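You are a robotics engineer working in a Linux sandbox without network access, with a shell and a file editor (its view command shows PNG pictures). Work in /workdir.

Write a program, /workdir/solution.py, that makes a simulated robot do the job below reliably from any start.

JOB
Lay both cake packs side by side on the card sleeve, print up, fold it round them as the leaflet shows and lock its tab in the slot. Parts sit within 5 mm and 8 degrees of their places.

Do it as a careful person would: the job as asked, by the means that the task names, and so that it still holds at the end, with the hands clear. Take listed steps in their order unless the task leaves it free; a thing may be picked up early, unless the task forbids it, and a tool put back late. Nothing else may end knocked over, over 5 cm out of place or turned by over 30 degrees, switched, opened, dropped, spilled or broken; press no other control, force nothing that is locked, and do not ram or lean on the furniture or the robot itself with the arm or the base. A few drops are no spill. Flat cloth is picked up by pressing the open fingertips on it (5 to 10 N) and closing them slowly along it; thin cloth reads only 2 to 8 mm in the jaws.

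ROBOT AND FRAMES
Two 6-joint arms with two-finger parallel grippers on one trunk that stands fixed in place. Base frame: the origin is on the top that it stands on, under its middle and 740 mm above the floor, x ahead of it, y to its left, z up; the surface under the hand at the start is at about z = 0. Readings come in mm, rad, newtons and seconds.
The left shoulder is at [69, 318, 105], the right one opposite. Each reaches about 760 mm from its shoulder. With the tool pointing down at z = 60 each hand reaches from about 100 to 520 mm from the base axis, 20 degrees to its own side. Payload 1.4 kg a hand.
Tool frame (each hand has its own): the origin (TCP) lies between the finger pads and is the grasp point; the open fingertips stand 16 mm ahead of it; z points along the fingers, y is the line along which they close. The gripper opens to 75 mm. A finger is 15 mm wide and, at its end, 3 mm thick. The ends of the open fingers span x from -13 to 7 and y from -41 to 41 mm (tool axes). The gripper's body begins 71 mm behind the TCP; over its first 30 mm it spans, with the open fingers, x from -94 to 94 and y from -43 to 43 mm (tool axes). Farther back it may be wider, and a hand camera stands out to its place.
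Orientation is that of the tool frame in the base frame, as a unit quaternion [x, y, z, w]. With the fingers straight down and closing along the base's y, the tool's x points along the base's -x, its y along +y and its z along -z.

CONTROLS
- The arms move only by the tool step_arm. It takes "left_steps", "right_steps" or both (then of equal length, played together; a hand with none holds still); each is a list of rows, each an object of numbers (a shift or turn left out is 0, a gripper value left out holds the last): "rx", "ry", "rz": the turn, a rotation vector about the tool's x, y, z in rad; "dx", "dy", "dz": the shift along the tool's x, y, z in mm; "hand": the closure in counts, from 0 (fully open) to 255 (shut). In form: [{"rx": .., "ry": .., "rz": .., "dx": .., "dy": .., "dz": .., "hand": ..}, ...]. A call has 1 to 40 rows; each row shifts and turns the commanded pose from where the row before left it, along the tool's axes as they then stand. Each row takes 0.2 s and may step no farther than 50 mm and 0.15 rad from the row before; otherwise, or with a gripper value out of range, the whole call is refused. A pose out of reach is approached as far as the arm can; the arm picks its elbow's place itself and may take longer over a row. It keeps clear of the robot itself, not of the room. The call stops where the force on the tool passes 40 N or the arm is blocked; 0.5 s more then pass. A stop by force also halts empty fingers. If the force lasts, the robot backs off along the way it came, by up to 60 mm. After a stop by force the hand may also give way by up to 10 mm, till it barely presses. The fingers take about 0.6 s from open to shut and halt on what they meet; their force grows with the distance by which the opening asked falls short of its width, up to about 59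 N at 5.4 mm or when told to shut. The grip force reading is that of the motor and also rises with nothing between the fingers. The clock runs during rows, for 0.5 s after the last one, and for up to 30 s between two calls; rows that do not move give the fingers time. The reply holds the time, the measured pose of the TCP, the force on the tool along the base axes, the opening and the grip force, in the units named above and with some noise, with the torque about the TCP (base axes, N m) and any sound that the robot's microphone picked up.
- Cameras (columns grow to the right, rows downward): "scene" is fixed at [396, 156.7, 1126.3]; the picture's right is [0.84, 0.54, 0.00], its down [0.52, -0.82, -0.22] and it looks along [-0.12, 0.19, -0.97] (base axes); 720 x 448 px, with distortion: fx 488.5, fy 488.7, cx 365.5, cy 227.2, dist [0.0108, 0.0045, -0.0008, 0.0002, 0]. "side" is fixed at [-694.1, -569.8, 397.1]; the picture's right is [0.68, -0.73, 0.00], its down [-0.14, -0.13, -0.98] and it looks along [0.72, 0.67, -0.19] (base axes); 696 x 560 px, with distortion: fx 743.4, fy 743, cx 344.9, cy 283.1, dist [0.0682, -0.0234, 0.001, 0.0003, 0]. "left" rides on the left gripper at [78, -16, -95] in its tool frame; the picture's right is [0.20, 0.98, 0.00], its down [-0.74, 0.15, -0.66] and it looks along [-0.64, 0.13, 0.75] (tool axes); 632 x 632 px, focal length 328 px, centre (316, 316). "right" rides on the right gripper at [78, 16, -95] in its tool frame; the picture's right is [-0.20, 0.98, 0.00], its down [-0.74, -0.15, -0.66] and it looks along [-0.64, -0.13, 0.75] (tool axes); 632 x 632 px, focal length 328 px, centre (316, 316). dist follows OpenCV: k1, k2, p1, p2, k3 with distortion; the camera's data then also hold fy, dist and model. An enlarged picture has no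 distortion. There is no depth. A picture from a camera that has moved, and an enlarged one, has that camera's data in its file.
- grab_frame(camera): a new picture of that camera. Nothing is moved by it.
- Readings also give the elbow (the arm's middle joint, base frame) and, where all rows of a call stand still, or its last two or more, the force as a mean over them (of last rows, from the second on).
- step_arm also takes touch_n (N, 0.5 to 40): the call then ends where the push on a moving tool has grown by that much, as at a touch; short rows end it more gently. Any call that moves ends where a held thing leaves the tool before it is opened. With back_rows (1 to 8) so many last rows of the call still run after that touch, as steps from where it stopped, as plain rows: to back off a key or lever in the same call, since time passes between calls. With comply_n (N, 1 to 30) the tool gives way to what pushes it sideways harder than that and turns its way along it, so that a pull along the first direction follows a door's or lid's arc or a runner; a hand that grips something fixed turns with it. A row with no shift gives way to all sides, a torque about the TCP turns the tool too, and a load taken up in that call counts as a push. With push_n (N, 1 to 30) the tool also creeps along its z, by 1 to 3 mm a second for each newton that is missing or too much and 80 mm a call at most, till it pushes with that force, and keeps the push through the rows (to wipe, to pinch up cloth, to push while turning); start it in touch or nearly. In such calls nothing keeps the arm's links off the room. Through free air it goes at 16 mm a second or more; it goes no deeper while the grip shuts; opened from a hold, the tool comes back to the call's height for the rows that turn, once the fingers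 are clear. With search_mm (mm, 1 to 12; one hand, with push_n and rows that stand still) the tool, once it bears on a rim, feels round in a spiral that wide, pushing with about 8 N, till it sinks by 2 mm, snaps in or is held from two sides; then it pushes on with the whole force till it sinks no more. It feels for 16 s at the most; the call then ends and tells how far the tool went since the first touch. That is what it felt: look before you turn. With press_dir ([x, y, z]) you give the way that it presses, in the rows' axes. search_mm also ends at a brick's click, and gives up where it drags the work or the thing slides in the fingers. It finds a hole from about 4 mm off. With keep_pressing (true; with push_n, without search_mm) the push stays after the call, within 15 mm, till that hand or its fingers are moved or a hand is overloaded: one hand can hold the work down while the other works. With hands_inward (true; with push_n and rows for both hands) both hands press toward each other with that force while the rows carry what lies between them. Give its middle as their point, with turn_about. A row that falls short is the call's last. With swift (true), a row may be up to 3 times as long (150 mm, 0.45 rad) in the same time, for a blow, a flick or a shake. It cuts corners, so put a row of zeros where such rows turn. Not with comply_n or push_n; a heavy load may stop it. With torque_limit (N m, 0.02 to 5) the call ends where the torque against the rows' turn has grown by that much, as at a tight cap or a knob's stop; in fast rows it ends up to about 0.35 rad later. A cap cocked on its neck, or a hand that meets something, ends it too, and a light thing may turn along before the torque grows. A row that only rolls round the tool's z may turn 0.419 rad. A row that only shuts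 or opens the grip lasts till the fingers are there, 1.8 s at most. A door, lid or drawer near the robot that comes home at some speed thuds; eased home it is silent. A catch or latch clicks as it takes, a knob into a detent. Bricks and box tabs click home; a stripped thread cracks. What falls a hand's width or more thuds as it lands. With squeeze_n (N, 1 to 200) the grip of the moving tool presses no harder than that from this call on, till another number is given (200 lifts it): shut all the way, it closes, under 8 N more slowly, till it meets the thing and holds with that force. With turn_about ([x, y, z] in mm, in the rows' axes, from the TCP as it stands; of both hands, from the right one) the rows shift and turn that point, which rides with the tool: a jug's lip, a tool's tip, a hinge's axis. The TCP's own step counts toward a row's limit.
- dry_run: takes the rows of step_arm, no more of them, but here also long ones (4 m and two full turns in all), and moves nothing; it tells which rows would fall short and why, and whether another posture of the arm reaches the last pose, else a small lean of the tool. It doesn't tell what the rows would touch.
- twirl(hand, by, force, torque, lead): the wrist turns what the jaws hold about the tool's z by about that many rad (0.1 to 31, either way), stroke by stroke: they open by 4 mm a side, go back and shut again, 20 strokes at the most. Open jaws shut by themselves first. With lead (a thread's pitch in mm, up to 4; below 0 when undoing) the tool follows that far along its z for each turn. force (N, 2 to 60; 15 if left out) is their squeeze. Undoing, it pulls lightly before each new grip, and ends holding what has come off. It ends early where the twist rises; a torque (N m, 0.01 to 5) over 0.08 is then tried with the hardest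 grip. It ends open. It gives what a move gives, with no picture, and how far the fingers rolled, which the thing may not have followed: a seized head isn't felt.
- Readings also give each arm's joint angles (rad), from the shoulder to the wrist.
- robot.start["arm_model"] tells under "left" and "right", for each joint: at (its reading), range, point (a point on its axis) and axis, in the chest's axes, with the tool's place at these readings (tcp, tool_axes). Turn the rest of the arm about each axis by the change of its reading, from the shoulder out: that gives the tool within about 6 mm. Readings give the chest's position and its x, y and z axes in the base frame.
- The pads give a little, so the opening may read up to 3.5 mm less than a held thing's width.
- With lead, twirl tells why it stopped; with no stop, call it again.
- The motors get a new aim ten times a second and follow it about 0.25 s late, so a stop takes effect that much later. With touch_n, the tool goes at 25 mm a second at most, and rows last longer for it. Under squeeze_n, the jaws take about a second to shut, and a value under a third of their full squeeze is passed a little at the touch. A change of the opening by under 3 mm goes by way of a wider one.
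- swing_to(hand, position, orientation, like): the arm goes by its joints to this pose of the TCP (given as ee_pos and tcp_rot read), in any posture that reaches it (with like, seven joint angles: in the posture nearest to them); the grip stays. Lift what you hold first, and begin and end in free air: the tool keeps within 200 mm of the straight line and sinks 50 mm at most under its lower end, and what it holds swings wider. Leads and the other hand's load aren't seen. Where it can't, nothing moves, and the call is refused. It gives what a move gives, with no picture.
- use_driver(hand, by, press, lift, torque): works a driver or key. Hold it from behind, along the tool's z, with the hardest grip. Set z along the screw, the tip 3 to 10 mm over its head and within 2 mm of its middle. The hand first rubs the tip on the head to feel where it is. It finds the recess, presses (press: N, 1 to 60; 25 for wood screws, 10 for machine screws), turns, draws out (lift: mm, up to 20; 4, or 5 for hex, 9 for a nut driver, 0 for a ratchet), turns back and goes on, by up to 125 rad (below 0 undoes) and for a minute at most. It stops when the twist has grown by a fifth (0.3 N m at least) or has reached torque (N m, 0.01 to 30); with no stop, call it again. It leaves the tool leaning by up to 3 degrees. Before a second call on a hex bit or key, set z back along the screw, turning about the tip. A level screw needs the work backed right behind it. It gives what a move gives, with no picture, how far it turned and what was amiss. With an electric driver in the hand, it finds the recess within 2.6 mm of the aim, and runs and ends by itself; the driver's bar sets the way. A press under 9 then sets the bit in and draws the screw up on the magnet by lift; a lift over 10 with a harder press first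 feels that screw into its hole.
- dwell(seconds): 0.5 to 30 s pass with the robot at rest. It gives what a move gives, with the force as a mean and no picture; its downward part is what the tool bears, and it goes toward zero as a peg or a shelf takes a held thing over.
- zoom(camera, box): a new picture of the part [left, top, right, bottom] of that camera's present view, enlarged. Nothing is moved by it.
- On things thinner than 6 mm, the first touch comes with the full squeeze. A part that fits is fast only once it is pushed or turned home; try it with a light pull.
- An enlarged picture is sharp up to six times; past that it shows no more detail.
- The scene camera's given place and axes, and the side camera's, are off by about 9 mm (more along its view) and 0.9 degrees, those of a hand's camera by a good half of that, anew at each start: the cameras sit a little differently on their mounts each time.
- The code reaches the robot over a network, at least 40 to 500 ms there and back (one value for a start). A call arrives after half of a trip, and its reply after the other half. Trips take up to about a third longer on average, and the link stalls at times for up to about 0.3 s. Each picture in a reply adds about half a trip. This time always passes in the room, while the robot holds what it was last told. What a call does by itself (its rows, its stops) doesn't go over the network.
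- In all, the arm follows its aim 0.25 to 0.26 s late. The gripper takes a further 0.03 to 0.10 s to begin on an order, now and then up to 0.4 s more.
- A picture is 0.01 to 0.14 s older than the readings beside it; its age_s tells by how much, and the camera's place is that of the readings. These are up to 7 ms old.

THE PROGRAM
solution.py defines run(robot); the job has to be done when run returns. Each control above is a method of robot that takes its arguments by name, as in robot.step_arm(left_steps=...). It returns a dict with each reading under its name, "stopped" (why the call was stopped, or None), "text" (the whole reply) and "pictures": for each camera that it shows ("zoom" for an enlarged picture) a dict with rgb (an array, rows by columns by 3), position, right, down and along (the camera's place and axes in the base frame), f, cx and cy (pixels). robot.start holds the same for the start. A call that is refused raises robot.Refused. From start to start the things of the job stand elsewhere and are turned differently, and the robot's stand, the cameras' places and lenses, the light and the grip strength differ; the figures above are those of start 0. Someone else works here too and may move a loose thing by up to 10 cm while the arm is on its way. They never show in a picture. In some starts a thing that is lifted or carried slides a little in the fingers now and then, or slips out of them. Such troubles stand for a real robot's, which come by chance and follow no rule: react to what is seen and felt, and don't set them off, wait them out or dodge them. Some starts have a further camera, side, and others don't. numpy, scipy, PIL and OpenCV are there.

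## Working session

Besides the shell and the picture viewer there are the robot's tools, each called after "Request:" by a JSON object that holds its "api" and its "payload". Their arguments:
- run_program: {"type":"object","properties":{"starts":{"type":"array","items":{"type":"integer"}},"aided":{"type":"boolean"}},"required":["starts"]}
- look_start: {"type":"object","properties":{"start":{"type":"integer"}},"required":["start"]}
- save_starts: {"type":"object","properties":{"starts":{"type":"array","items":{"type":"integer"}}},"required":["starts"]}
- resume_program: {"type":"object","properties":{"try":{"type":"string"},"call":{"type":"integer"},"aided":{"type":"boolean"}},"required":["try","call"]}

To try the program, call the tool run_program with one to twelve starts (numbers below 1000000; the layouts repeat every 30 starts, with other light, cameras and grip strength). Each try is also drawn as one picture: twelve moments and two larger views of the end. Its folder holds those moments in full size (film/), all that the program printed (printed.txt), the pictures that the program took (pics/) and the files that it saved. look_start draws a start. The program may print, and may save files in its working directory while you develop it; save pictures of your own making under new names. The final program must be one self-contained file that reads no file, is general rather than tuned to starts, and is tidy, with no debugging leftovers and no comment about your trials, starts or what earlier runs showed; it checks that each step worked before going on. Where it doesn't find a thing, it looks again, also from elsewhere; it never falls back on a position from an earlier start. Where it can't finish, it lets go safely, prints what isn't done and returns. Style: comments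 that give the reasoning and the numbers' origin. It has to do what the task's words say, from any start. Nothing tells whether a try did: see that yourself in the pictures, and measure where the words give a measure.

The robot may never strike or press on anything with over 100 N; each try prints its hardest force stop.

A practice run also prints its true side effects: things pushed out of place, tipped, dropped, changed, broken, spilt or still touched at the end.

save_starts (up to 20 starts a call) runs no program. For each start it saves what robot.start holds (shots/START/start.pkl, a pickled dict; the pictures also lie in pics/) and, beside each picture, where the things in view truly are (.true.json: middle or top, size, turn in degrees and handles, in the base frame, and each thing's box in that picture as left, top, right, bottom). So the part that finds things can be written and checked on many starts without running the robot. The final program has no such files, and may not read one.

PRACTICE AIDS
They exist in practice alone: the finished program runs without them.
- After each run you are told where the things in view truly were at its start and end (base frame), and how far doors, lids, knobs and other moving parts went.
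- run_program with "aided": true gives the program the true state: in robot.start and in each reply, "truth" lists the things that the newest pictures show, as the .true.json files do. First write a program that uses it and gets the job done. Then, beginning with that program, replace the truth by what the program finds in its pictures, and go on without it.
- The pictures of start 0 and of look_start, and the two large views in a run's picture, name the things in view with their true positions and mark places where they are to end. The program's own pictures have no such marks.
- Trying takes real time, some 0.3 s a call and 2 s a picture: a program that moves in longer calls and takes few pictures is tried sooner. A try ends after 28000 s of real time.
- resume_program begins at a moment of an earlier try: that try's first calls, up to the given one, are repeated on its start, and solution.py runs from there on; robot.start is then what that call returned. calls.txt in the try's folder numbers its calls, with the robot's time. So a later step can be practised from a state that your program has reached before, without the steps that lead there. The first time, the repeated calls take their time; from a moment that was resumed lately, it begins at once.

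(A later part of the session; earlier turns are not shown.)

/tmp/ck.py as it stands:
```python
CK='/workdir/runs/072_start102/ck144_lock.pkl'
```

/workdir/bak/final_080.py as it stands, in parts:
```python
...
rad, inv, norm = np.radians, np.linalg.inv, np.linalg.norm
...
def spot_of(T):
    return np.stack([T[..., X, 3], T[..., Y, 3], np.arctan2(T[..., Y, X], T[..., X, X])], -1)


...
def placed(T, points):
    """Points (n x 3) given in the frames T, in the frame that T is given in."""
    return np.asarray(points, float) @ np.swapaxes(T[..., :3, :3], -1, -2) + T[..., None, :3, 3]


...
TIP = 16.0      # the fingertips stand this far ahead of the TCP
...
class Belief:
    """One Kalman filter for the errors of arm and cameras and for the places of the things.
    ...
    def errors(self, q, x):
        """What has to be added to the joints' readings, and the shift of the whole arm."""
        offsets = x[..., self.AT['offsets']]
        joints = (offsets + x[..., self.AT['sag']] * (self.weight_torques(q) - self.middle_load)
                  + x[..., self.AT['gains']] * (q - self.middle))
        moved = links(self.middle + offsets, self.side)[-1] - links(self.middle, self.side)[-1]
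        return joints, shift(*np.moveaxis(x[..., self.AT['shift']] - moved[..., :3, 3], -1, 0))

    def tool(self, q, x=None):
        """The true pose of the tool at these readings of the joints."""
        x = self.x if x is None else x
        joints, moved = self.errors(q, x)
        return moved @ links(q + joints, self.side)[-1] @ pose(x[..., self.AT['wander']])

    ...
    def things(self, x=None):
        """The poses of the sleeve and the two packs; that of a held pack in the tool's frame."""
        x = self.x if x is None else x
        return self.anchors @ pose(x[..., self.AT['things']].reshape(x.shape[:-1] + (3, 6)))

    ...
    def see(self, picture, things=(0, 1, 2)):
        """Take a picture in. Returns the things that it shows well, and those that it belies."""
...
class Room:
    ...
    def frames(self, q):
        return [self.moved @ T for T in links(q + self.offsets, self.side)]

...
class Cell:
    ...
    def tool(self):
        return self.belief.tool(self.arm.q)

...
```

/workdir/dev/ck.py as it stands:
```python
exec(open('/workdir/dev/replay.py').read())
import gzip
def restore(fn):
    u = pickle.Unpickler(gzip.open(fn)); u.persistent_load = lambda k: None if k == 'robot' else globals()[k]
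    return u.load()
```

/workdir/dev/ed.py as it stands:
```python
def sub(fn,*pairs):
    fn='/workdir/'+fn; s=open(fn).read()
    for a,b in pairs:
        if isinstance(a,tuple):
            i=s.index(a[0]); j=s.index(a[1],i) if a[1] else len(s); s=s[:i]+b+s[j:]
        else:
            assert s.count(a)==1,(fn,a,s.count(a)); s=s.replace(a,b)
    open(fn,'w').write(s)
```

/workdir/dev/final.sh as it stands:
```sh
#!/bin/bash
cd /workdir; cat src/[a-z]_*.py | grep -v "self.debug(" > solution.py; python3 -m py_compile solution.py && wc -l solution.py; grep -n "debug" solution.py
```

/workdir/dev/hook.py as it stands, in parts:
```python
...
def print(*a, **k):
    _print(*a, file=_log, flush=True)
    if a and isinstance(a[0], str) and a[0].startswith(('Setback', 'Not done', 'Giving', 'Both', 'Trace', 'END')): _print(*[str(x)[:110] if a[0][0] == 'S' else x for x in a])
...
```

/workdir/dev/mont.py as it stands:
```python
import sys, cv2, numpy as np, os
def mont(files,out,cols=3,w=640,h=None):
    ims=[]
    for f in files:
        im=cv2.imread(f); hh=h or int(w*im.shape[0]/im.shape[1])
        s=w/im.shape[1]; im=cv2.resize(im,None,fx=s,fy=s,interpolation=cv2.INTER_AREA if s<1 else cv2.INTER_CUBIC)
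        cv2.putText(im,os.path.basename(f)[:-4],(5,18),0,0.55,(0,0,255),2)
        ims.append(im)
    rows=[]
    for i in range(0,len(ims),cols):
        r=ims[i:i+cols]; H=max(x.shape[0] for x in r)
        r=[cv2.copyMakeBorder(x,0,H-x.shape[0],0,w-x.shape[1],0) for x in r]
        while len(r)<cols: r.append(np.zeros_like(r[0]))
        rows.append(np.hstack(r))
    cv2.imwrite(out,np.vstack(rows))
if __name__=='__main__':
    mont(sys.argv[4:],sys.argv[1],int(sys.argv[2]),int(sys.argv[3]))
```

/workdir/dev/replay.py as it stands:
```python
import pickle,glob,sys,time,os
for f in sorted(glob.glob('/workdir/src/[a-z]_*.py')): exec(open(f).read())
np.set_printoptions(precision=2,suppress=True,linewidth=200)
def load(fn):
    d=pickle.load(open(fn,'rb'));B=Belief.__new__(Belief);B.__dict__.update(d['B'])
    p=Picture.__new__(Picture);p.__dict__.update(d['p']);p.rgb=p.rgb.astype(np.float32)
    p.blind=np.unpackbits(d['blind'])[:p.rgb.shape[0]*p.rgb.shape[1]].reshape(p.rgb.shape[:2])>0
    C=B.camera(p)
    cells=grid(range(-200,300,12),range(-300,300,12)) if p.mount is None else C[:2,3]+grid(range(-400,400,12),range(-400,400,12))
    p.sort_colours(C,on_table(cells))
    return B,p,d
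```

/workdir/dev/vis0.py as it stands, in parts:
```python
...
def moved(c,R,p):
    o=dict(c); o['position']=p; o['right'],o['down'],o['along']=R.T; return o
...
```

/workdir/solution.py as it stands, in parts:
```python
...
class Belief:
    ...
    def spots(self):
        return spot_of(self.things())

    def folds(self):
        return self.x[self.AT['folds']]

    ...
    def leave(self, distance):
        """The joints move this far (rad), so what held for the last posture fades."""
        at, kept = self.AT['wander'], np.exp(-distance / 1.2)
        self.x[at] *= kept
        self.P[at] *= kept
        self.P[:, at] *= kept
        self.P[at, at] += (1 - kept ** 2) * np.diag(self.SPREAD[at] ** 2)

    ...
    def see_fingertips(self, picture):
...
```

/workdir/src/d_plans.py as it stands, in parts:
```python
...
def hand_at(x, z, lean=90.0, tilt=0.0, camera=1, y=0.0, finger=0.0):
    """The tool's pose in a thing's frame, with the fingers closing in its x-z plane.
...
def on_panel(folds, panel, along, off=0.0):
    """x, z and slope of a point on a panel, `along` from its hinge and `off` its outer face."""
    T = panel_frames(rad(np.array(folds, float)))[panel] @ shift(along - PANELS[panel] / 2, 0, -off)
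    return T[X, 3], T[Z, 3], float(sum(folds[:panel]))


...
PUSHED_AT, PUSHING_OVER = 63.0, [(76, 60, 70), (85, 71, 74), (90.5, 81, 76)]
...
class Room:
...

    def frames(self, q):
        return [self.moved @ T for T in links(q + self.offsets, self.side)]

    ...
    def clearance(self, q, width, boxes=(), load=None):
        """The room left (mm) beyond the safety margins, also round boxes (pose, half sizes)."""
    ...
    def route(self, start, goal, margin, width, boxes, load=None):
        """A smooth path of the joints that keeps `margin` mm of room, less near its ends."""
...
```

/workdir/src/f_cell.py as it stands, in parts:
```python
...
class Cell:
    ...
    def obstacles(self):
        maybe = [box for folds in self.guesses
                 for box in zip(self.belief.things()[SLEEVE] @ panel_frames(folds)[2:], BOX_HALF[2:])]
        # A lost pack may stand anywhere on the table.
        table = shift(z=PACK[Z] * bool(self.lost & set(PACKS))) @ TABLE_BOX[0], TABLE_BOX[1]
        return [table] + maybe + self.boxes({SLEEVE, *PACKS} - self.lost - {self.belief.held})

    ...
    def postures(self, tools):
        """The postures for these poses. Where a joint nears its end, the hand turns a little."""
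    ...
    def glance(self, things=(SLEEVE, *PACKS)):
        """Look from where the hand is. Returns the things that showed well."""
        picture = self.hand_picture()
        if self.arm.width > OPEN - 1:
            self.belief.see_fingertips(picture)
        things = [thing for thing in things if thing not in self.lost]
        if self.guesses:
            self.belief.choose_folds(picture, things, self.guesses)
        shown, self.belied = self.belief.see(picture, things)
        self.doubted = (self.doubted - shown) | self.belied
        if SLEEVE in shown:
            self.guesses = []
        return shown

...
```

```bash
cd /workdir; cat > dev/q2.py <<'E'
exec(open('/workdir/dev/ck.py').read())
def gap(c):
    q=c.arm.goal
    return placed(c.room.frames(q)[-1],[[0,0,TIP]])[0]-placed(c.belief.tool(q),[[0,0,TIP]])[0]
for f in sorted(glob.glob('/workdir/runs/089_start260/ck*'))[:11]:
    c=restore(f); B=c.belief
    print(f[-24:],gap(c),'| room off',np.degrees(c.room.offsets),c.room.moved[:3,3],'| now',np.degrees(B.errors(B.middle,B.x)[0]),B.errors(B.middle,B.x)[1][:3,3])
out=[]
for d in sorted(glob.glob('/workdir/runs/0[5-8]*_start*')):
    fs=sorted(glob.glob(d+'/ck*_push_over.pkl'))
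    if fs:
        try: c=restore(fs[0]); out.append((d[-12:],norm(gap(c)).round()))
        except Exception as e: pass
print(' '.join(f'{a[-3:]}:{b:.0f}' for a,b in out))
E
time python3 dev/q2.py; grep -n "measure_room\|pin_world\|room\.offsets\|room\.moved\|self\.offsets\|self\.moved\|Slides(" src/*.py; sed -n 1560,1690p bak/final_080.py
```

```text
0/ck014_bring_sleeve.pkl [ 8.54 -2.53 17.63] | room off [-2.51 -0.77 -2.56 -2.36  6.59  0.84] [ -9.62 -68.02  -3.98] | now [-2.51 -0.77 -2.56 -2.36  6.59  0.84] [ -9.62 -68.02  -3.98]
0/ck043_bring_sleeve.pkl [-19.24 -24.03  14.01] | room off [-2.51 -0.77 -2.56 -2.36  6.59  0.84] [ -9.62 -68.02  -3.98] | now [-2.51  2.52 -2.62 -5.29  4.82  2.27] [-15.53 -60.72  14.91]
0/ck074_bring_sleeve.pkl [-17.97 -20.76   5.45] | room off [-2.51 -0.77 -2.56 -2.36  6.59  0.84] [ -9.62 -68.02  -3.98] | now [-2.51  1.85 -2.75 -4.1   4.29  1.77] [-12.44 -60.07  12.68]
0/ck095_bring_sleeve.pkl [-12.99  -1.39  16.55] | room off [-2.51 -0.77 -2.56 -2.36  6.59  0.84] [ -9.62 -68.02  -3.98] | now [-2.51  0.51 -2.31 -2.98  3.26  1.62] [ -7.13 -58.06   5.79]
t260/ck159_lay_packs.pkl [-21.54  10.24   6.69] | room off [-2.51 -0.77 -2.56 -2.36  6.59  0.84] [ -9.62 -68.02  -3.98] | now [-2.51  0.51 -1.45 -1.29  1.31  1.33] [  5.79 -54.77   4.53]
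t260/ck186_lay_packs.pkl [-35.81  15.77  23.46] | room off [-2.51 -0.77 -2.56 -2.36  6.59  0.84] [ -9.62 -68.02  -3.98] | now [-2.51  0.2  -0.86  0.68  0.46  1.87] [ 17.39 -53.8   -1.6 ]
0/ck188_bring_sleeve.pkl [-34.84  15.53  23.31] | room off [-2.51 -0.77 -2.56 -2.36  6.59  0.84] [ -9.62 -68.02  -3.98] | now [-2.51  0.19 -0.86  0.72  0.42  1.87] [ 17.55 -53.74  -1.77]
260/ck251_snug_packs.pkl [-22.37  21.34  24.89] | room off [-2.51 -0.77 -2.56 -2.36  6.59  0.84] [ -9.62 -68.02  -3.98] | now [-2.51 -0.4   0.15  1.28 -0.48  2.35] [ 25.17 -52.    -3.01]
_start260/ck261_lock.pkl [-21.94  15.17  26.14] | room off [-2.51 -0.77 -2.56 -2.36  6.59  0.84] [ -9.62 -68.02  -3.98] | now [-2.51 -0.41  0.15  1.28 -0.57  2.33] [ 25.22 -51.76  -2.94]
t260/ck289_push_over.pkl [-20.68  15.66  28.36] | room off [-2.51 -0.77 -2.56 -2.36  6.59  0.84] [ -9.62 -68.02  -3.98] | now [-2.51 -0.58  0.24  1.71 -0.56  2.48] [ 27.23 -52.03  -4.62]
_start260/ck300_lock.pkl [-31.26  19.82   9.51] | room off [-2.51 -0.77 -2.56 -2.36  6.59  0.84] [ -9.62 -68.02  -3.98] | now [-2.51 -0.57  0.19  1.76 -0.56  2.49] [ 27.18 -51.98  -4.78]
t93:1 t93:1 t93:1 t93:1 t93:1 100:6 101:1 102:2 103:2 105:1 106:5 107:2 108:1 109:5 t98:3 t99:2 102:4 103:2 104:2 106:3 110:2 111:6 112:3 113:3 114:4 115:6 116:1 117:5 120:3 132:3 133:3 134:7 135:2 136:4 137:4 138:0 139:5 140:3 141:3 143:5 134:8 141:5 142:2 144:2 145:4 146:2 147:1 149:1 165:1 134:4 144:2 148:1 151:3 153:1 155:5 156:5 158:5 159:8 178:4 260:38
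src/b_things.py:220:                self.offsets = np.array([x[1], y[1], -x[0], -y[0]])
src/b_things.py:224:        return self.offsets - xy[..., :2] @ self.normals.T
src/c_belief.py:249:    def pin_world(self):
src/d_plans.py:110:        self.offsets, self.moved = belief.errors(belief.middle, belief.x)
src/d_plans.py:119:        return [self.moved @ T for T in links(q + self.offsets, self.side)]
src/d_plans.py:122:        return joints_for(inv(self.moved) @ tool, self.side) - self.offsets
src/f_cell.py:38:        self.measure_room()
src/f_cell.py:47:    def measure_room(self):
src/f_cell.py:283:                    self.measure_room()
src/f_cell.py:307:        self.belief.pin_world()
src/f_cell.py:308:        self.measure_room()
src/g_job.py:536:        self.slides = Slides(self.room)
                return
        raise Setback(f'{NAMES[min(wanted)]} cannot be made out')

    def hover(self, tool, width, thing):
        """Go to this pose over a thing. Returns whether everything still lies where it did."""
        def unmoved():
            change = self.belief.spots() - before
            return np.hypot(norm(change[:, :2], axis=-1), 80 * wrapped(change[:, 2])).max() < 10

        before = self.belief.spots()
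        self.travel_to(tool, width)
        # The last look comes this late, because someone may have moved things meanwhile.
        if thing not in self.glance() or self.doubted:
            self.rise(40)
            self.look([thing])
            if not unmoved():
                return False
            self.travel_to(tool, width)
            self.glance()
        return unmoved()

    def step_aside(self, points):
        """Lift the arm out of the scene camera's view of these points."""
        scene, boxes = self.scenes[0], self.obstacles()
        spots = scene.pixels(scene.given, points)

        def score(q):
            P = self.room.balls(q, OPEN)[0]
            apart = norm(scene.pixels(scene.given, P[:, :15, None]) - spots, axis=-1).min(1)
            return (np.minimum(apart, 70).mean(-1) / 8 - 0.5 * norm(q - self.arm.goal, axis=-1)
                    - np.maximum(130 - P[..., Z].min(-1), 0) / 10
                    - np.maximum(self.margin + 25 - self.room.clearance(q, OPEN, boxes), 0) / 2)
        self.travel(search(score, self.arm.goal, 0.6, 30, 64)[0], OPEN)

    def pick_out(self, picture, camera):
        """Search a picture for the lost things. Returns hints at those still lost."""
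        ignored = softened(leaflet_blot(picture, camera, self.leaflet)) > 0.05
        hints = []
        for thing in sorted(self.lost):
            if thing == SLEEVE and self.guesses:
                continue
            if thing == SLEEVE:
                size = np.ptp(SLEEVE_ENDS), CARD_WIDTH, CARD
                middle, share = find_oblong(picture, camera, GREEN, size, ignored)
                ends = spot_of(flat(middle) @ turn(Z, np.array([0, np.pi])) @ shift(-SLEEVE_MIDDLE))
                slots = [slot_showing(picture, camera, end) for end in ends]
                spot, found = ends[np.argmax(slots)], share > 0.6 and abs(slots[0] - slots[1]) > 0.05
            else:
                for other in set(PACKS) - self.lost:
                    ignored = ignored | (softened(picture.blot(camera, self.outline([other]))) > 0.1)
                spot, share = find_oblong(picture, camera, YELLOW, PACK, ignored)
                found = share > 0.55
            if found:
                self.lost.remove(thing)
                self.belief.put(thing, flat(spot), [25, 25, 0, 0, 0, 0.12])
                self.belief.see(picture, [thing])
            elif share > 0.1:
                hints.append(spot)
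        if self.lost == {SLEEVE} and self.guesses:
            # A creased sleeve is no plain oblong, but it lies under the packs.
            first, second = self.belief.spots()[1:]
            under = flat(np.r_[(first + second)[:2] / 2, first[2]]) @ turn(Z, rad([-90, 90]))
            ways = under @ shift(-PACK_PLACES.mean())
            tails = picture.pixels(camera, placed(ways, grid([75, 100, 125], [-20, 20], [20, 70])))
            self.belief.put(SLEEVE, ways[picture.at(picture.mask[GREEN], tails).mean(-1).argmax()],
                            [6, 6, 0, 0, 0, 0.06])
            self.lost.clear()
        return hints

    def find(self):
        """Find the lost things: with the scene camera and the arm aside, or with the hand's."""
        hiding, tried, hints = [], [], []
        unseen = on_table(self.room.base + grid(range(-540, 600, 60), range(-540, 600, 60)))
        unseen = unseen[(self.room.table.inside(unseen).min(-1) > 0)
                        & (leaflet_distance(unseen, self.leaflet) > 30)]
        for attempt in range(10):
            if not self.lost:
                return
            if attempt in (0, 2, 6) or not len(unseen):
                hiding.append(self.room.balls(self.arm.q, OPEN)[0][:15])
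                self.step_aside(np.concatenate(hiding + [on_table(np.tile(self.standing, (15, 1)))]))
                picture = self.scene_picture(self.robot.grab_frame(camera='scene')['pictures']['scene'])
                picture.joints = self.arm.q
                picture.blind = leaflet_blot(picture, self.belief.camera(picture), self.leaflet)
                self.scenes.append(picture)
                if len(self.scenes) == 2:
                    self.measure_room()
            else:
                # Glare can wash a pack out altogether, so the table is also searched without a hint.
                spot = unseen[norm(unseen[:, :2] - self.standing, axis=-1).argmin()]
                spot = hints[0] if hints and attempt % 2 else spot
                round_it = placed(flat(spot), on_table(grid([-150, 50, 250], [-80, 80])))
                self.travel(self.viewpoint(round_it, tried), OPEN)
                tried.append(self.arm.goal)
                picture = self.hand_picture()
                uv = picture.pixels(self.belief.camera(picture), unseen)
                shown = picture.shows(uv, 60) & ~picture.at(picture.blind, uv)
                unseen = unseen[~shown & (norm(unseen[:, :2] - spot[:2], axis=-1) > 90)]
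            hints = self.pick_out(picture, self.belief.camera(picture)) or hints
        if self.lost:
            raise Setback(f'{NAMES[min(self.lost)]} is not to be found')

    def survey(self):
        """Find everything, and calibrate the arm on views with the wrist in different postures."""
        self.find()
        tried = []
        for things in ((SLEEVE, *PACKS), (SLEEVE,), PACKS, (SLEEVE,)):
            self.travel(self.viewpoint(self.outline(things), tried), OPEN)
            tried.append(self.arm.goal)
            self.glance()
        self.belief.pin_world()
        self.measure_room()
        self.margin = 14


# ------------------------------------------------------------------------------------ the job

GAP = 8.5       # left between the packs at first, for the finger that sets the second one down
PARALLAX = 0.6  # seen from one end, a pack on the sleeve seems so much farther off than it is
ACROSS = 2.1    # of the 5 mm allowed across the sleeve; the rest is for errors of sight and fold
FIRST_PLACE = 34.0      # the pack next to the hinges is laid 1.5 mm short of the first of them
# The hinges' spring leans the locked sleeve over till its tab wall bears on the far pack. So that
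# pack goes as near to the slot as it safely can; 2.5 mm nearer, it would bar the tab's way.
FAR_PLACE = -19.0
STAGGER = 31.0  # so far below the one on the top, a fingertip has good leverage on the tab wall
# How the card may stand with no hand on it: lying, curled, sprung back from the slot, or locked.
LYING_FOLDS = [FLAT_FOLDS, rad([3, 3, 66])]
CURLED_FOLDS = [rad([40, 26, 66]), rad([22, 15, 66])]
SPRUNG_FOLDS, LOCKED_FOLDS = rad([54, 52, 72]), rad([86, 94, 86])


real	0m12.733s
user	0m12.017s
sys	0m0.694s
```

```bash
cd /workdir; grep -v "travel miss\|settle\|restate" runs/089_start260/log.txt | cut -c1-200 | head -32; sed -n 1104,1248p bak/final_080.py | grep -n "room\.\|self\.[a-z_]* *=" ; sed -n 1691,1790p bak/final_080.py
```

```text
room leaflet [341.3 139.9] -133.0 edges [701.4  66.3 538.6 477.7] offsets [0. 0. 0. 0. 0. 0.] shift [0. 0. 0.] true leaflet [334.8 144.5]
room leaflet [341.3 139.9] -133.0 edges [701.4  66.3 538.6 477.7] offsets [0. 0. 0. 0. 0. 0.] shift [0. 0. 0.] true leaflet [334.8 144.5]
3 see scene [0] ok[0] no[] [317   0   0]/[341   0   0] 0.4s jump[10.5  5.2  0. ] B[245 243 174] f[ 0  0 20] P(219.7,266.1,20/6) P(219.7,266.1,20/6)
        T[237 248 174] f[0, 0, 20] P(-90.6,-190.5,20/179) P(-175.8,-346.3,20/148)
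3 see scene [1] ok[1] no[] [  0 104   0]/[  0 104   0] 0.2s jump[-0.5  4.2  0. ] B[245 247 174] f[ 0  0 20] P(-177.0,-345.0,20/148) P(219.5,270.2,20/6)
        T[237 248 174] f[0, 0, 20] P(-90.6,-190.5,20/179) P(-175.8,-346.3,20/148)
6 see hand [2] ok[2] no[] [ 0  0 93]/[  0   0 101] 0.9s jump[16.6  1.7  1.1] B[245 247 174] f[ 0  0 20] P(-177.0,-345.0,20/148) P(-81.5,-214.7,20/175)
        T[237 248 174] f[0, 0, 20] P(-90.6,-190.5,20/179) P(-175.8,-346.3,20/148)
8 see hand [0, 1, 2] ok[0, 2] no[1] [38  0 86]/[ 53   0 101] 2.9s jump[-42.2  52.5 -13.9] B[207 298 170] f[ 0  0 20] P(-195.6,-316.4,20/152) P(-108.2,-170.7,20/177)
        T[237 248 174] f[0, 0, 20] P(-90.6,-190.5,20/179) P(-175.8,-346.3,20/148)
10 see hand [0, 1, 2] ok[0] no[] [85  0  5]/[115   0  17] 1.4s jump[ 16.6 -44.6   0.3] B[206 248 163] f[ 0  0 20] P(-141.2,-385.3,20/159) P(-72.6,-229.5,20/4)
        T[237 248 174] f[0, 0, 20] P(-90.6,-190.5,20/179) P(-175.8,-346.3,20/148)
12 see hand [0, 1, 2] ok[2] no[] [ 0 51 84]/[ 0 90 99] 1.2s jump[-21.3   8.3  11.8] B[236 212 172] f[ 0  0 20] P(-152.1,-404.6,20/150) P(-70.1,-216.1,20/3)
        T[237 248 174] f[0, 0, 20] P(-90.6,-190.5,20/179) P(-175.8,-346.3,20/148)
14 see hand [0, 1, 2] ok[0] no[] [104   0   0]/[132   0   0] 0.5s jump[28.6 -9.8  6.5] B[246 197 174] f[ 0  0 20] P(-160.7,-414.9,20/147) P(-72.6,-230.9,20/1)
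        T[237 248 174] f[0, 0, 20] P(-90.6,-190.5,20/179) P(-175.8,-346.3,20/148)
room leaflet [330.3 164.4] -133.0 edges [709.4  98.3 522.6 445.7] offsets [-2.5 -0.8 -2.6 -2.4  6.6  0.8] shift [ 22.2 -38.3  12.7] true leaflet [334.8 144.5]
14 > bring_sleeve [65s]
plan [246.1 197.1] 174.0 -> [344.8 460.8] 129.0 room [-21.9  20.4] cam 1.0 len 628 aside [(1, array([548.6, 477.9,   0.3]))]
14 > pick_up [67s]
17 see hand [0, 1, 2] ok[] no[1, 2] [ 0 11 32]/[ 0 47 90] 1.2s jump[0. 0. 0.] B[246 197 174] f[ 0  0 20] P(-160.7,-414.9,20/147) P(-72.7,-231.0,20/1)
        T[237 248 174] f[0, 0, 20] P(-90.6,-190.5,20/179) P(-175.8,-346.3,20/148)
20 see hand [0, 1, 2] ok[2] no[] [ 0 43 69]/[ 0 94 95] 0.9s jump[-0.9 -1.  -4. ] B[246 197 174] f[ 0  0 20] P(-159.1,-415.4,20/147) P(-71.0,-242.0,20/4)
        T[237 248 174] f[0, 0, 20] P(-90.6,-190.5,20/179) P(-175.8,-346.3,20/148)
23 see hand [0, 1, 2] ok[] no[1] [ 0 47  0]/[ 0 94  0] 0.6s jump[-0.  0.  0.] B[246 197 174] f[ 0  0 20] P(-159.2,-415.5,20/147) P(-71.0,-242.0,20/4)
        T[237 248 174] f[0, 0, 20] P(-90.6,-190.5,20/179) P(-189.4,-369.8,20/131)
26 see scene [1] ok[1] no[] [  0 104   0]/[  0 104   0] 0.2s jump[ 0.1  0.  -0. ] B[246 197 174] f[ 0  0 20] P(-174.2,-437.8,20/130) P(-71.0,-242.0,20/4)
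        T[237 248 174] f[0, 0, 20] P(-90.6,-190.5,20/179) P(-190.4,-369.9,20/131)
29 see hand [0, 1, 2] ok[] no[1] [ 0 41  0]/[ 0 84  0] 0.4s jump[0. 0. 0.] B[246 197 174] f[ 0  0 20] P(-174.2,-437.8,20/130) P(-71.1,-242.1,20/4)
        T[237 248 174] f[0, 0, 20] P(-90.6,-190.5,20/179) P(-190.4,-369.9,20/131)
32 see scene [1] ok[1] no[] [  0 104   0]/[  0 104   0] 0.2s jump[ 0.  -0.1  0. ] B[246 197 174] f[ 0  0 20] P(-170.3,-448.0,20/130) P(-71.1,-242.3,20/4)
        T[237 248 174] f[0, 0, 20] P(-90.6,-190.5,20/179) P(-186.3,-379.6,20/131)
12:        self.room = room
15:        middles = np.c_[room.base + cells[:, :2] * self.STEP, cells[:, 2] * 2 * np.pi / self.TURNS]
21:            pressed[~pressed] = room.pressing_room(flat(spots[keep[~pressed]]) @ press, 62, 7 * DOWN) > 4
25:        self.toll = (1 + np.maximum(15 - free[keep], 0) ** 2 / 50
26:                     + 2 * (room.robot_room(self.spots, SLEEVE_OUTLINE) < 0))
27:        self.folding = room.folding_room(self.spots)[0]
32:        self.first, self.second = np.array([pair for pair in pairs if pair[1] is not None]).T
33:        self.length = self.apart(self.spots[self.first], self.spots[self.second])
38:        return self.room.lying_room(spots, outline, slice(0, 2))
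74:            room = self.room.folding_room(spot_of(flat(spots) @ turns).reshape(-1, 3))[0].reshape(3, -1)
75:            return -self.cramp(room.clip(SCANT - 2), gap).mean(0) - 2 * self.apart(spots, spot)
83:        spots = np.c_[room.base + radius[:, None] * np.c_[np.cos(angle), np.sin(angle)], angle + skew]
84:        spots = spots[room.resting_room(spots, other) > 5]
86:        free = np.min([room.upright_room(spots), room.resting_room(spots, other) + 10,
89:        behind = (spots[:, X] < 90) & (spots[:, Y] * room.side < 300)
91:                + 2 * np.maximum(norm(spots[:, :2] - room.base, axis=-1) - 460, 0))
97:        both = np.minimum(room.gripping_room(flat(pack), GRIPS), room.gripping_room(ends, GRIPS).max(0))
132:        # path gives less, it is led round a small loop meanwhile, to the side that has room.
140:        hand = self.room.room_for(flat(spots)[..., None, :, :] @ SLEEVE_PRESSES[0][:36], OPEN).max(-1)
class Job(Cell):
    """The steps of the job. Each looks at how things stand, so it can be begun again."""

    creased = False

    def sleeve(self):
        return self.belief.things()[SLEEVE]

    def camera_side(self):
        """The hand works from the side of the sleeve that its arm is on."""
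        return np.sign(placed(inv(self.sleeve()), [[*self.room.base, 0]])[0, Y])

    def hand_at(self, x, z, lean, tilt, finger=0.0):
        return self.sleeve() @ hand_at(x, z, lean, tilt, self.camera_side(), finger=finger)

    def on_sleeve(self, pack):
        """A pack's x and y in the sleeve's frame, and its angle from lying crosswise."""
        x, y, yaw = spot_of(inv(self.sleeve()) @ self.belief.things()[pack])
        return np.array([x, y + PARALLAX * self.camera_side(), wrapped(yaw - np.pi / 2, np.pi)])

    def disturb(self, mm, degrees):
        """Allow for the sleeve having moved so much, and the packs on it by a third of that."""
        for thing, share in (SLEEVE, 1), (PACKS[0], 1 / 3), (PACKS[1], 1 / 3):
            self.belief.loosen(thing, share * mm, share * degrees)

    # ---- sliding the sleeve

    def bring_sleeve(self):
        """Slide the flat sleeve to a place where the hand has room for the whole fold."""
        for strokes in range(36):
            sleeve, *packs = self.belief.spots()
            path, aside = self.slides.plan(sleeve, packs)
            here, there = self.room.folding_room(path[[0, -1]])[0]
            gap = max(sleeve_to_pack(sleeve, pack) for pack in packs)
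            # It gets less choosy with each stroke, but uses the safety margins only if it must.
            if gap > 22 and here > np.clip(there - 5 - strokes, np.clip(there - 4, SCANT, 0), 24):
                return
            if aside:
                self.carry(PACKS[aside[0][0]], inv(self.sleeve()) @ flat(aside[0][1]))
            else:
                self.slide(SLEEVE, self.slides.stroke(path, packs), *SLEEVE_PRESSES)
        raise Setback('the sleeve does not get to a place with room for folding')

    def slide(self, thing, spots, presses, width, newtons):
        """Slide a thing through these spots under the two fingertips, as far as they have room."""
        moves = inv(flat(spots[0])) @ flat(spots)
        tools = flat(spots)[:, None] @ presses
        # The friction on the table, about 0.4 of the push, would tip the soft wrist.
        ways = np.gradient(placed(tools, FINGERTIPS), axis=0)
        pushes = DOWN + 0.4 * (ways / (norm(ways, axis=-1, keepdims=True) + 0.01)).mean(-2)
        boxes = self.boxes(set(PACKS) - {thing})
        room = np.stack([self.room.pressing_room(tools, width, n * pushes, boxes) for n in newtons], 1)
        landing = [self.room.pressing_room(tools[0], width, n * DOWN) for n in newtons]
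        room[0] = np.minimum(room[0], landing)
        room[0] = np.minimum(room[0], self.room.room_for(shift(z=30) @ tools[0], width))
        room = np.minimum.accumulate(room)
        merit = ((np.minimum(room, 15) + 15 * (room > -3)).clip(0).sum(0)
                 * np.linspace(1, 0.7, len(presses)) * np.power(newtons, 0.4)[:, None])
        hard, way = np.unravel_index(merit.argmax(), merit.shape)
        press, done = presses[way], room[:, hard, way] > -3
        if done.sum() < 2:
            raise Setback(f'the fingers cannot get at {NAMES[thing]}')
        if not self.hover(shift(z=30) @ flat(spots[0]) @ press, width, thing):
            return
        start = self.belief.things()[thing]
        pressed = self.press(start @ press, newtons[hard])
        try:
            self.glide(start @ moves[done] @ inv(start) @ pressed,
                       force=newtons[hard] * pushes[done, way])
        finally:
            slid = spot_of(inv(start) @ self.tool() @ inv(pressed) @ start)
            self.belief.put(thing, start @ flat(slid))
            length, angle = norm(slid[:2]), abs(slid[2])
            self.belief.loosen(thing, 5 + 0.1 * length + 20 * angle, 3 + 15 * angle)
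        self.draw_back()
        self.look([thing])

    # ---- laying the packs

    def drag_out(self, pack):
        """Drag a pack that no grip fits to where the hand has room."""
        spot, other = self.belief.spots()[[pack, 3 - pack]]
        angle, length = rad(np.arange(0, 360, 15)), np.arange(0, 125, 5)[:, None]
        spots = spot + length[..., None] * np.c_[np.cos(angle), np.sin(angle), 0 * angle]
        free = self.room.resting_room(spots, other)
        merit = np.minimum(self.room.upright_room(spots), 30) + np.minimum(free, 15) - length / 20
        merit[~np.logical_and.accumulate(free > np.minimum(free[0], 0) - 3) | (length < 20)] = -np.inf
        last, way = np.unravel_index(merit.argmax(), merit.shape)
        if not last:
            raise Setback('a pack is out of reach')
        self.slide(pack, spots[:last + 1, way], *PACK_PRESSES)

    def choose_grip(self, pack, place):
        """A grip and opening that fit where the pack is and is to go, and the place for it."""
        T, places = self.belief.things()[pack], place @ turn(Z, np.array([0, np.pi]))
        q = self.room.joints_for(T @ GRIPS)
        there = self.room.joints_for((self.sleeve() @ places)[:, None] @ GRIPS)
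        room = np.minimum(self.room.gripping_room(T, GRIPS),
                          self.room.gripping_room(self.sleeve() @ places, GRIPS))
        merit = np.minimum(room, 30) - 20 * AWKWARD - 2 * np.nan_to_num(norm(there - q, axis=-1))
```

```bash
cd /workdir; R=runs/089_start260; python3 dev/mont.py dev/m.png 3 560 $R/ov003.jpg $R/ov006.jpg $R/ov008.jpg $R/ov010.jpg $R/ov012.jpg $R/ov014.jpg
cat > dev/q3.py <<'E'
exec(open('/workdir/dev/replay.py').read())
_fit=Belief.fit
def fit(B,p,things):
    r=_fit(B,p,things); x=r[0]
    print('   fit',things,r[2],r[3],'sleeve',spot_of(B.things(x)[0])*[1,1,57.3],'off',np.degrees(x[:6]),'shift',x[Belief.AT['shift']]); return r
Belief.fit=fit
for k in range(3):
    B,p,d=load('/workdir/runs/089_start260/see008.pkl')
    print(B.see(p,d['things']))
E
python3 dev/q3.py; sed -n 100,116p bak/final_080.py
```

```text
   fit [0, 1, 2] [28 44 87] [ 78 102 101] sleeve [249.8  262.05 174.11] off [-1.84 -7.9  -0.79 -0.88  8.72  0.07] shift [ -1.32 -27.35   0.77]
   fit [0, 1, 2] [39 45 87] [ 53 105 101] sleeve [216.27 246.94 179.6 ] off [-6.59 -4.72 -0.38 -2.17  9.77 -0.61] shift [ 20.3  -31.52  -2.3 ]
   fit [0, 1, 2] [38 45 86] [ 53 106 101] sleeve [204.76 294.24 170.7 ] off [-0.88 -3.82 -0.44 -3.44  9.45 -4.17] shift [  6.19 -11.64  -4.1 ]
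   fit [0, 2] [38  0 86] [ 53   0 100] sleeve [206.57 297.53 170.09] off [-0.51 -3.61 -0.23 -3.64  9.55 -4.63] shift [  8.12 -10.51  -4.09]
   fit [0, 2] [38  0 86] [ 52   0 100] sleeve [205.25 299.61 169.9 ] off [-0.38 -3.63 -0.26 -3.6   9.55 -4.69] shift [ 6.84 -9.07 -4.12]
({0, 2}, {1})
   fit [0, 1, 2] [28 44 87] [ 78 102 101] sleeve [249.8  262.05 174.11] off [-1.84 -7.9  -0.79 -0.88  8.72  0.07] shift [ -1.32 -27.35   0.77]
   fit [0, 1, 2] [39 45 87] [ 53 105 101] sleeve [216.27 246.94 179.6 ] off [-6.59 -4.72 -0.38 -2.17  9.77 -0.61] shift [ 20.3  -31.52  -2.3 ]
   fit [0, 1, 2] [38 45 86] [ 53 106 101] sleeve [204.76 294.24 170.7 ] off [-0.88 -3.82 -0.44 -3.44  9.45 -4.17] shift [  6.19 -11.64  -4.1 ]
   fit [0, 2] [38  0 86] [ 53   0 100] sleeve [206.57 297.53 170.09] off [-0.51 -3.61 -0.23 -3.64  9.55 -4.63] shift [  8.12 -10.51  -4.09]
   fit [0, 2] [38  0 86] [ 52   0 100] sleeve [205.25 299.61 169.9 ] off [-0.38 -3.63 -0.26 -3.6   9.55 -4.69] shift [ 6.84 -9.07 -4.12]
({0, 2}, {1})
   fit [0, 1, 2] [28 44 87] [ 78 102 101] sleeve [249.8  262.05 174.11] off [-1.84 -7.9  -0.79 -0.88  8.72  0.07] shift [ -1.32 -27.35   0.77]
   fit [0, 1, 2] [39 45 87] [ 53 105 101] sleeve [216.27 246.94 179.6 ] off [-6.59 -4.72 -0.38 -2.17  9.77 -0.61] shift [ 20.3  -31.52  -2.3 ]
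   fit [0, 1, 2] [38 45 86] [ 53 106 101] sleeve [204.76 294.24 170.7 ] off [-0.88 -3.82 -0.44 -3.44  9.45 -4.17] shift [  6.19 -11.64  -4.1 ]
   fit [0, 2] [38  0 86] [ 53   0 100] sleeve [206.57 297.53 170.09] off [-0.51 -3.61 -0.23 -3.64  9.55 -4.63] shift [  8.12 -10.51  -4.09]
   fit [0, 2] [38  0 86] [ 52   0 100] sleeve [205.25 299.61 169.9 ] off [-0.38 -3.63 -0.26 -3.6   9.55 -4.69] shift [ 6.84 -9.07 -4.12]
({0, 2}, {1})
                           for a, b in zip(waypoints, waypoints[1:])])


def search(score, middle, spread, rounds=40, crowd=150):
    """The best point of a rugged score, by differential evolution."""
    rng = np.random.default_rng(0)
    x = middle + rng.normal(size=(4 * crowd, len(middle))) * spread
    x[0] = middle
    s = score(x)
    keep = np.argsort(-s)[:crowd]
    x, s = x[keep], s[keep]
    for _ in range(rounds):
        good = x[np.argsort(-s)[rng.integers(crowd // 8, size=crowd)]]
        a, b = x[rng.integers(crowd, size=(2, crowd))]
        trial = x + rng.uniform(0.3, 0.9, (crowd, 1)) * (good - x + a - b)
        t = score(trial)
        better = t > s
```

View /workdir/dev/m.png

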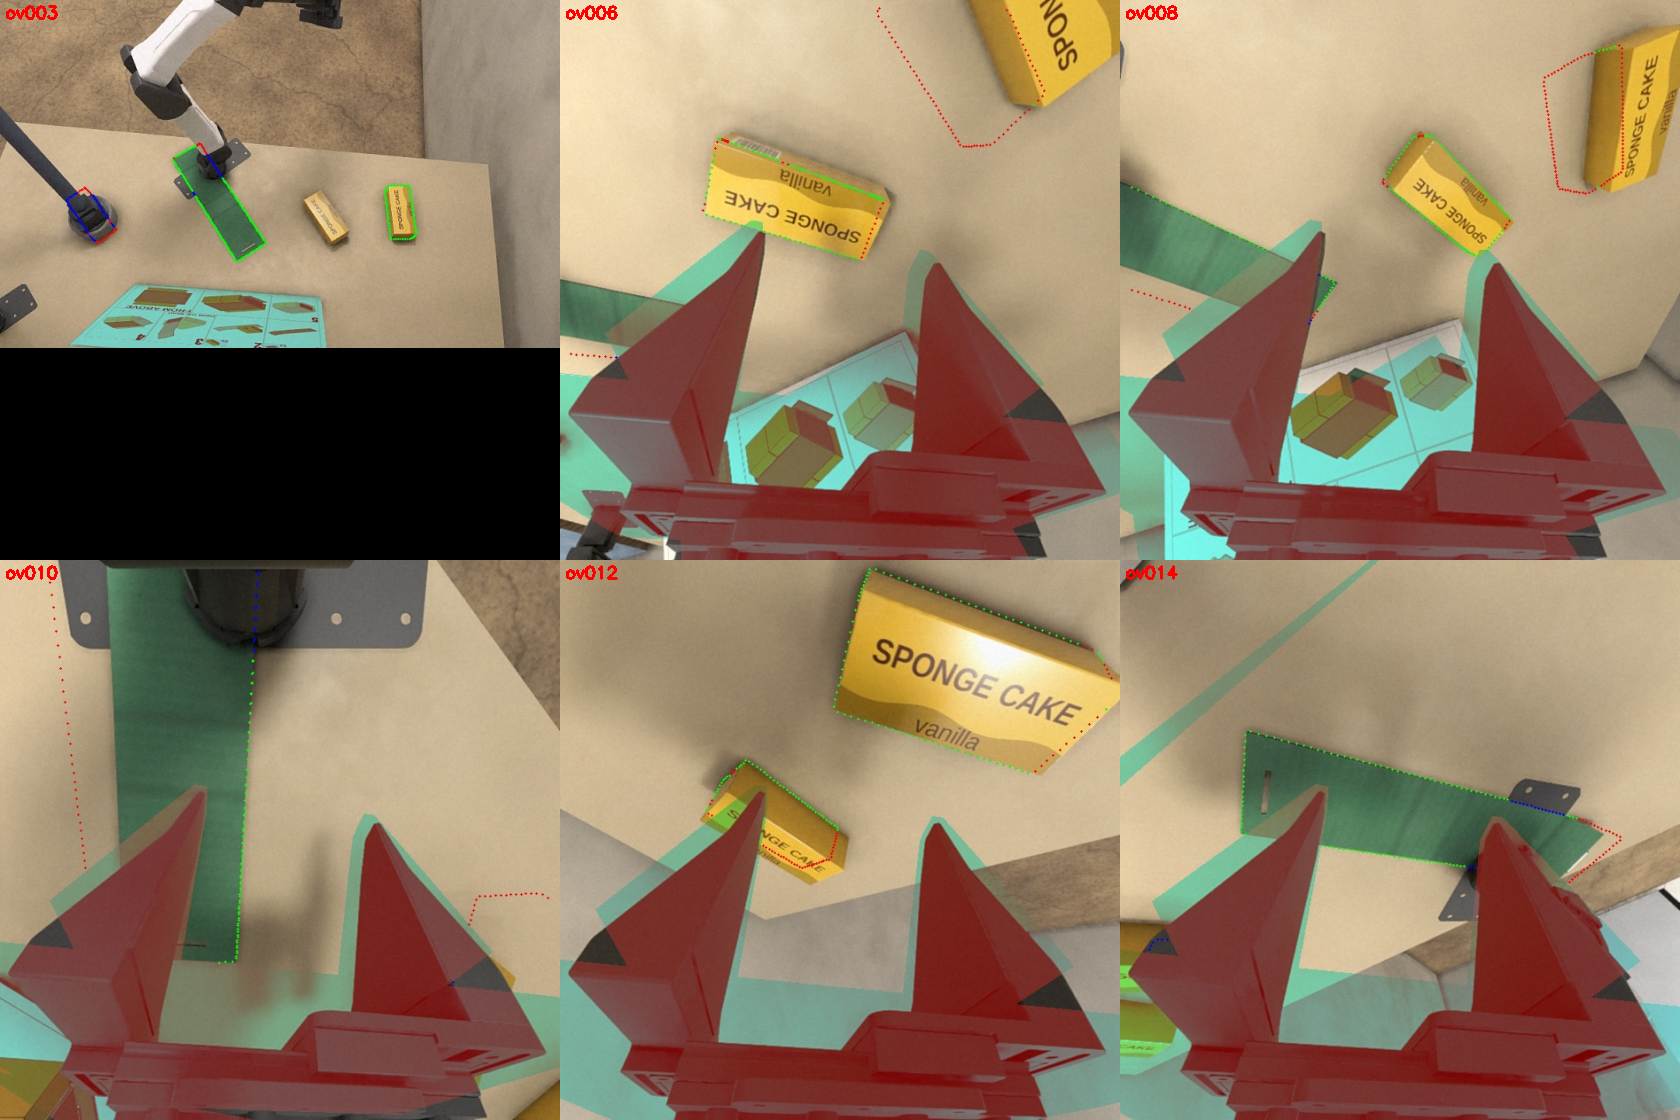

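```bash
cd /workdir; cat > dev/q4.py <<'E'
exec(open('/workdir/dev/replay.py').read())
_fit=Belief.fit
def fit(B,p,things):
    r=_fit(B,p,things); B._l=r[2],r[3]; return r
Belief.fit=fit
R='/workdir/runs/089_start260/'
for mode in ('skip','all'):
    B,p,d=load(R+'see006.pkl'); q=p.joints
    if mode=='all': print(B.see(p,[0,1,2]),B._l)
    for n in (8,10,12,14,17,20):
        _,p,d=load(R+f'see{n:03d}.pkl'); B.leave(norm(p.joints-q)); q=p.joints
        B.see_fingertips(p)
        r=B.see(p,[0,1,2]); print(mode,n,r,*B._l,(B.spots()*[1,1,57.3]).round().ravel(),np.degrees(B.x[:6]).round(1))
E
python3 dev/q4.py
python3 - <<'E'
import sys; sys.path.insert(0,'/workdir/dev')
from ed import sub
sub('/workdir/src/d_plans.py',
 ("        self.offsets, self.moved = belief.errors(belief.middle, belief.x)\n        # The robot works", "        self.calibrate(belief)\n        # The robot works"),
 ("    def frames(self, q):\n", "    def calibrate(self, belief):\n        \"\"\"Take over the arm's errors as they are now known, to which the things' places belong.\"\"\"\n        self.offsets, self.moved = belief.errors(belief.middle, belief.x)\n\n    def frames(self, q):\n"))
sub('/workdir/src/f_cell.py',
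 ("        self.doubted = (self.doubted - shown) | self.belied\n", "        self.room.calibrate(self.belief)\n        self.doubted = (self.doubted - shown) | self.belied\n"),
 ("                self.belief.see(picture, [thing])\n", "                # One thing alone could mislead the arm's calibration, so the hand looks anew.\n                if picture.mount is None:\n                    self.belief.see(picture, [thing])\n"))
E
bash dev/final.sh; diff bak/final_080.py solution.py; grep -n "self.find()" src/*.py
```

```text
skip 8 ({0, 1, 2}, set()) [ 60  82 101] [ 62  82 101] [245. 248. 174. 457. 575. 142. 355. 427. 173.] [-0.9 -0.   0.5  1.1 -2.2  2.3]
skip 10 ({0}, set()) [142  10   8] [142  10   8] [245. 247. 174. 456. 574. 142. 354. 426. 173.] [ 0.  -1.1 -0.3  3.1 -1.7  2.8]
skip 12 ({1, 2}, set()) [ 0 83 98] [ 0 90 98] [245. 247. 174. 456. 574. 142. 354. 426. 173.] [-0.2 -0.7 -0.2  3.1 -1.5  2.6]
skip 14 ({0}, set()) [130   0   7] [132   0   7] [244. 246. 174. 456. 574. 142. 354. 425. 173.] [-0.6 -1.   0.3  3.  -1.4  2.4]
skip 17 ({1, 2}, set()) [ 0 46 88] [ 0 46 88] [245. 246. 174. 456. 574. 142. 354. 425. 173.] [-0.5 -0.8  0.5  2.7 -1.4  2.5]
skip 20 ({1, 2}, set()) [ 0 92 93] [ 0 92 95] [245. 246. 174. 456. 573. 142. 354. 425. 173.] [-0.5 -0.9  0.5  2.8 -1.4  2.4]
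({1, 2}, {0}) (array([ 0, 34, 75]), array([  0,  46, 100]))
all 8 ({0, 2}, set()) [42 59 99] [ 58  85 100] [211. 252. 175. 452. 580. 142. 325. 418. 174.] [-4.  -8.2 -2.2  8.5  5.4 -0.5]
all 10 ({0}, {2}) [142   6   0] [142   8   0] [242. 226. 173. 452. 578. 141. 326. 418. 174.] [-4.2 -7.9 -3.9 10.8  3.2 -1.4]
all 12 ({1, 2}, set()) [ 0 80 98] [ 0 91 98] [249. 233. 174. 432. 573. 143. 331. 420. 173.] [-3.6 -4.6 -4.9  9.9  0.7 -0.6]
all 14 ({0}, set()) [129   0   0] [132   0   9] [240. 233. 174. 435. 575. 142. 334. 422. 173.] [-2.5 -2.2 -5.2  7.7  0.4  0.5]
all 17 ({2}, {1}) [ 0  0 84] [ 0  0 86] [239. 233. 174. 437. 576. 143. 337. 423. 173.] [-1.9 -1.3 -3.4  5.3  0.   1.6]
all 20 ({1, 2}, set()) [ 0 93 90] [ 0 93 95] [240. 235. 174. 439. 574. 143. 339. 423. 173.] [-1.6 -0.7 -3.1  5.  -0.4  1.9]
2219 solution.py
src/f_cell.py:189:            self.find()
src/f_cell.py:301:        self.find()
Traceback (most recent call last):
  File "<stdin>", line 3, in <module>
  File "/workdir/dev/ed.py", line 2, in sub
    fn='/workdir/'+fn; s=open(fn).read()
                         ~~~~^^^^
FileNotFoundError: [Errno 2] No such file or directory: '/workdir//workdir/src/d_plans.py'
```

```bash
cd /workdir; python3 - <<'E'
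import sys; sys.path.insert(0,'/workdir/dev')
from ed import sub
sub('src/d_plans.py',
 ("        self.offsets, self.moved = belief.errors(belief.middle, belief.x)\n        # The robot works", "        self.calibrate(belief)\n        # The robot works"),
 ("    def frames(self, q):\n", "    def calibrate(self, belief):\n        \"\"\"Take over the arm's errors as now known, since the things' places rest on them.\"\"\"\n        self.offsets, self.moved = belief.errors(belief.middle, belief.x)\n\n    def frames(self, q):\n"))
sub('src/f_cell.py',
 ("        self.doubted = (self.doubted - shown) | self.belied\n", "        self.room.calibrate(self.belief)\n        self.doubted = (self.doubted - shown) | self.belied\n"),
 ("                self.belief.see(picture, [thing])\n", "                # A fit to one thing alone could spoil the arm's calibration; the next look does it.\n                if picture.mount is None:\n                    self.belief.see(picture, [thing])\n"))
E
bash dev/final.sh; diff bak/final_080.py solution.py; cp solution.py bak/final_090.py; mkdir -p bak/src_090; cp src/*.py bak/src_090/
cat > dev/q5.py <<'E'
exec(open('/workdir/dev/ck.py').read())
c=restore('/workdir/runs/089_start260/ck289_push_over.pkl')
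def pushing(side, top, lean, off=3.0, tilt=30, width=0.0):
    return c.hand_at(*on_panel((side, top, 0), 2, PUSHED_AT, off)[:2], lean, tilt, width / 2)
side, top = np.degrees(c.belief.folds()[:2])
q=c.postures([pushing(side, top, np.interp(side + top, [42, 66, 160], [30, 49, 76]),28,36)])[0]
old=c.room.route(c.arm.goal,q,c.margin,0,c.obstacles(),None)
c.room.calibrate(c.belief)
new=c.room.route(c.arm.goal,q,c.margin,0,c.obstacles(),None)
for n,p in ('old',old),('new',new): print(n,'least room along the route, current calibration:',c.room.clearance(p,0,c.obstacles()).min().round(1))
E
python3 dev/q5.py
```

```text
2226 solution.py
947c947
<         self.offsets, self.moved = belief.errors(belief.middle, belief.x)
---
>         self.calibrate(belief)
954a955,958
>     def calibrate(self, belief):
>         """Take over the arm's errors as now known, since the things' places rest on them."""
>         self.offsets, self.moved = belief.errors(belief.middle, belief.x)
> 
1515a1520
>         self.room.calibrate(self.belief)
1615c1620,1622
<                 self.belief.see(picture, [thing])
---
>                 # A fit to one thing alone could spoil the arm's calibration; the next look does it.
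>                 if picture.mount is None:
>                     self.belief.see(picture, [thing])
old least room along the route, current calibration: -14.0
new least room along the route, current calibration: 12.7
```

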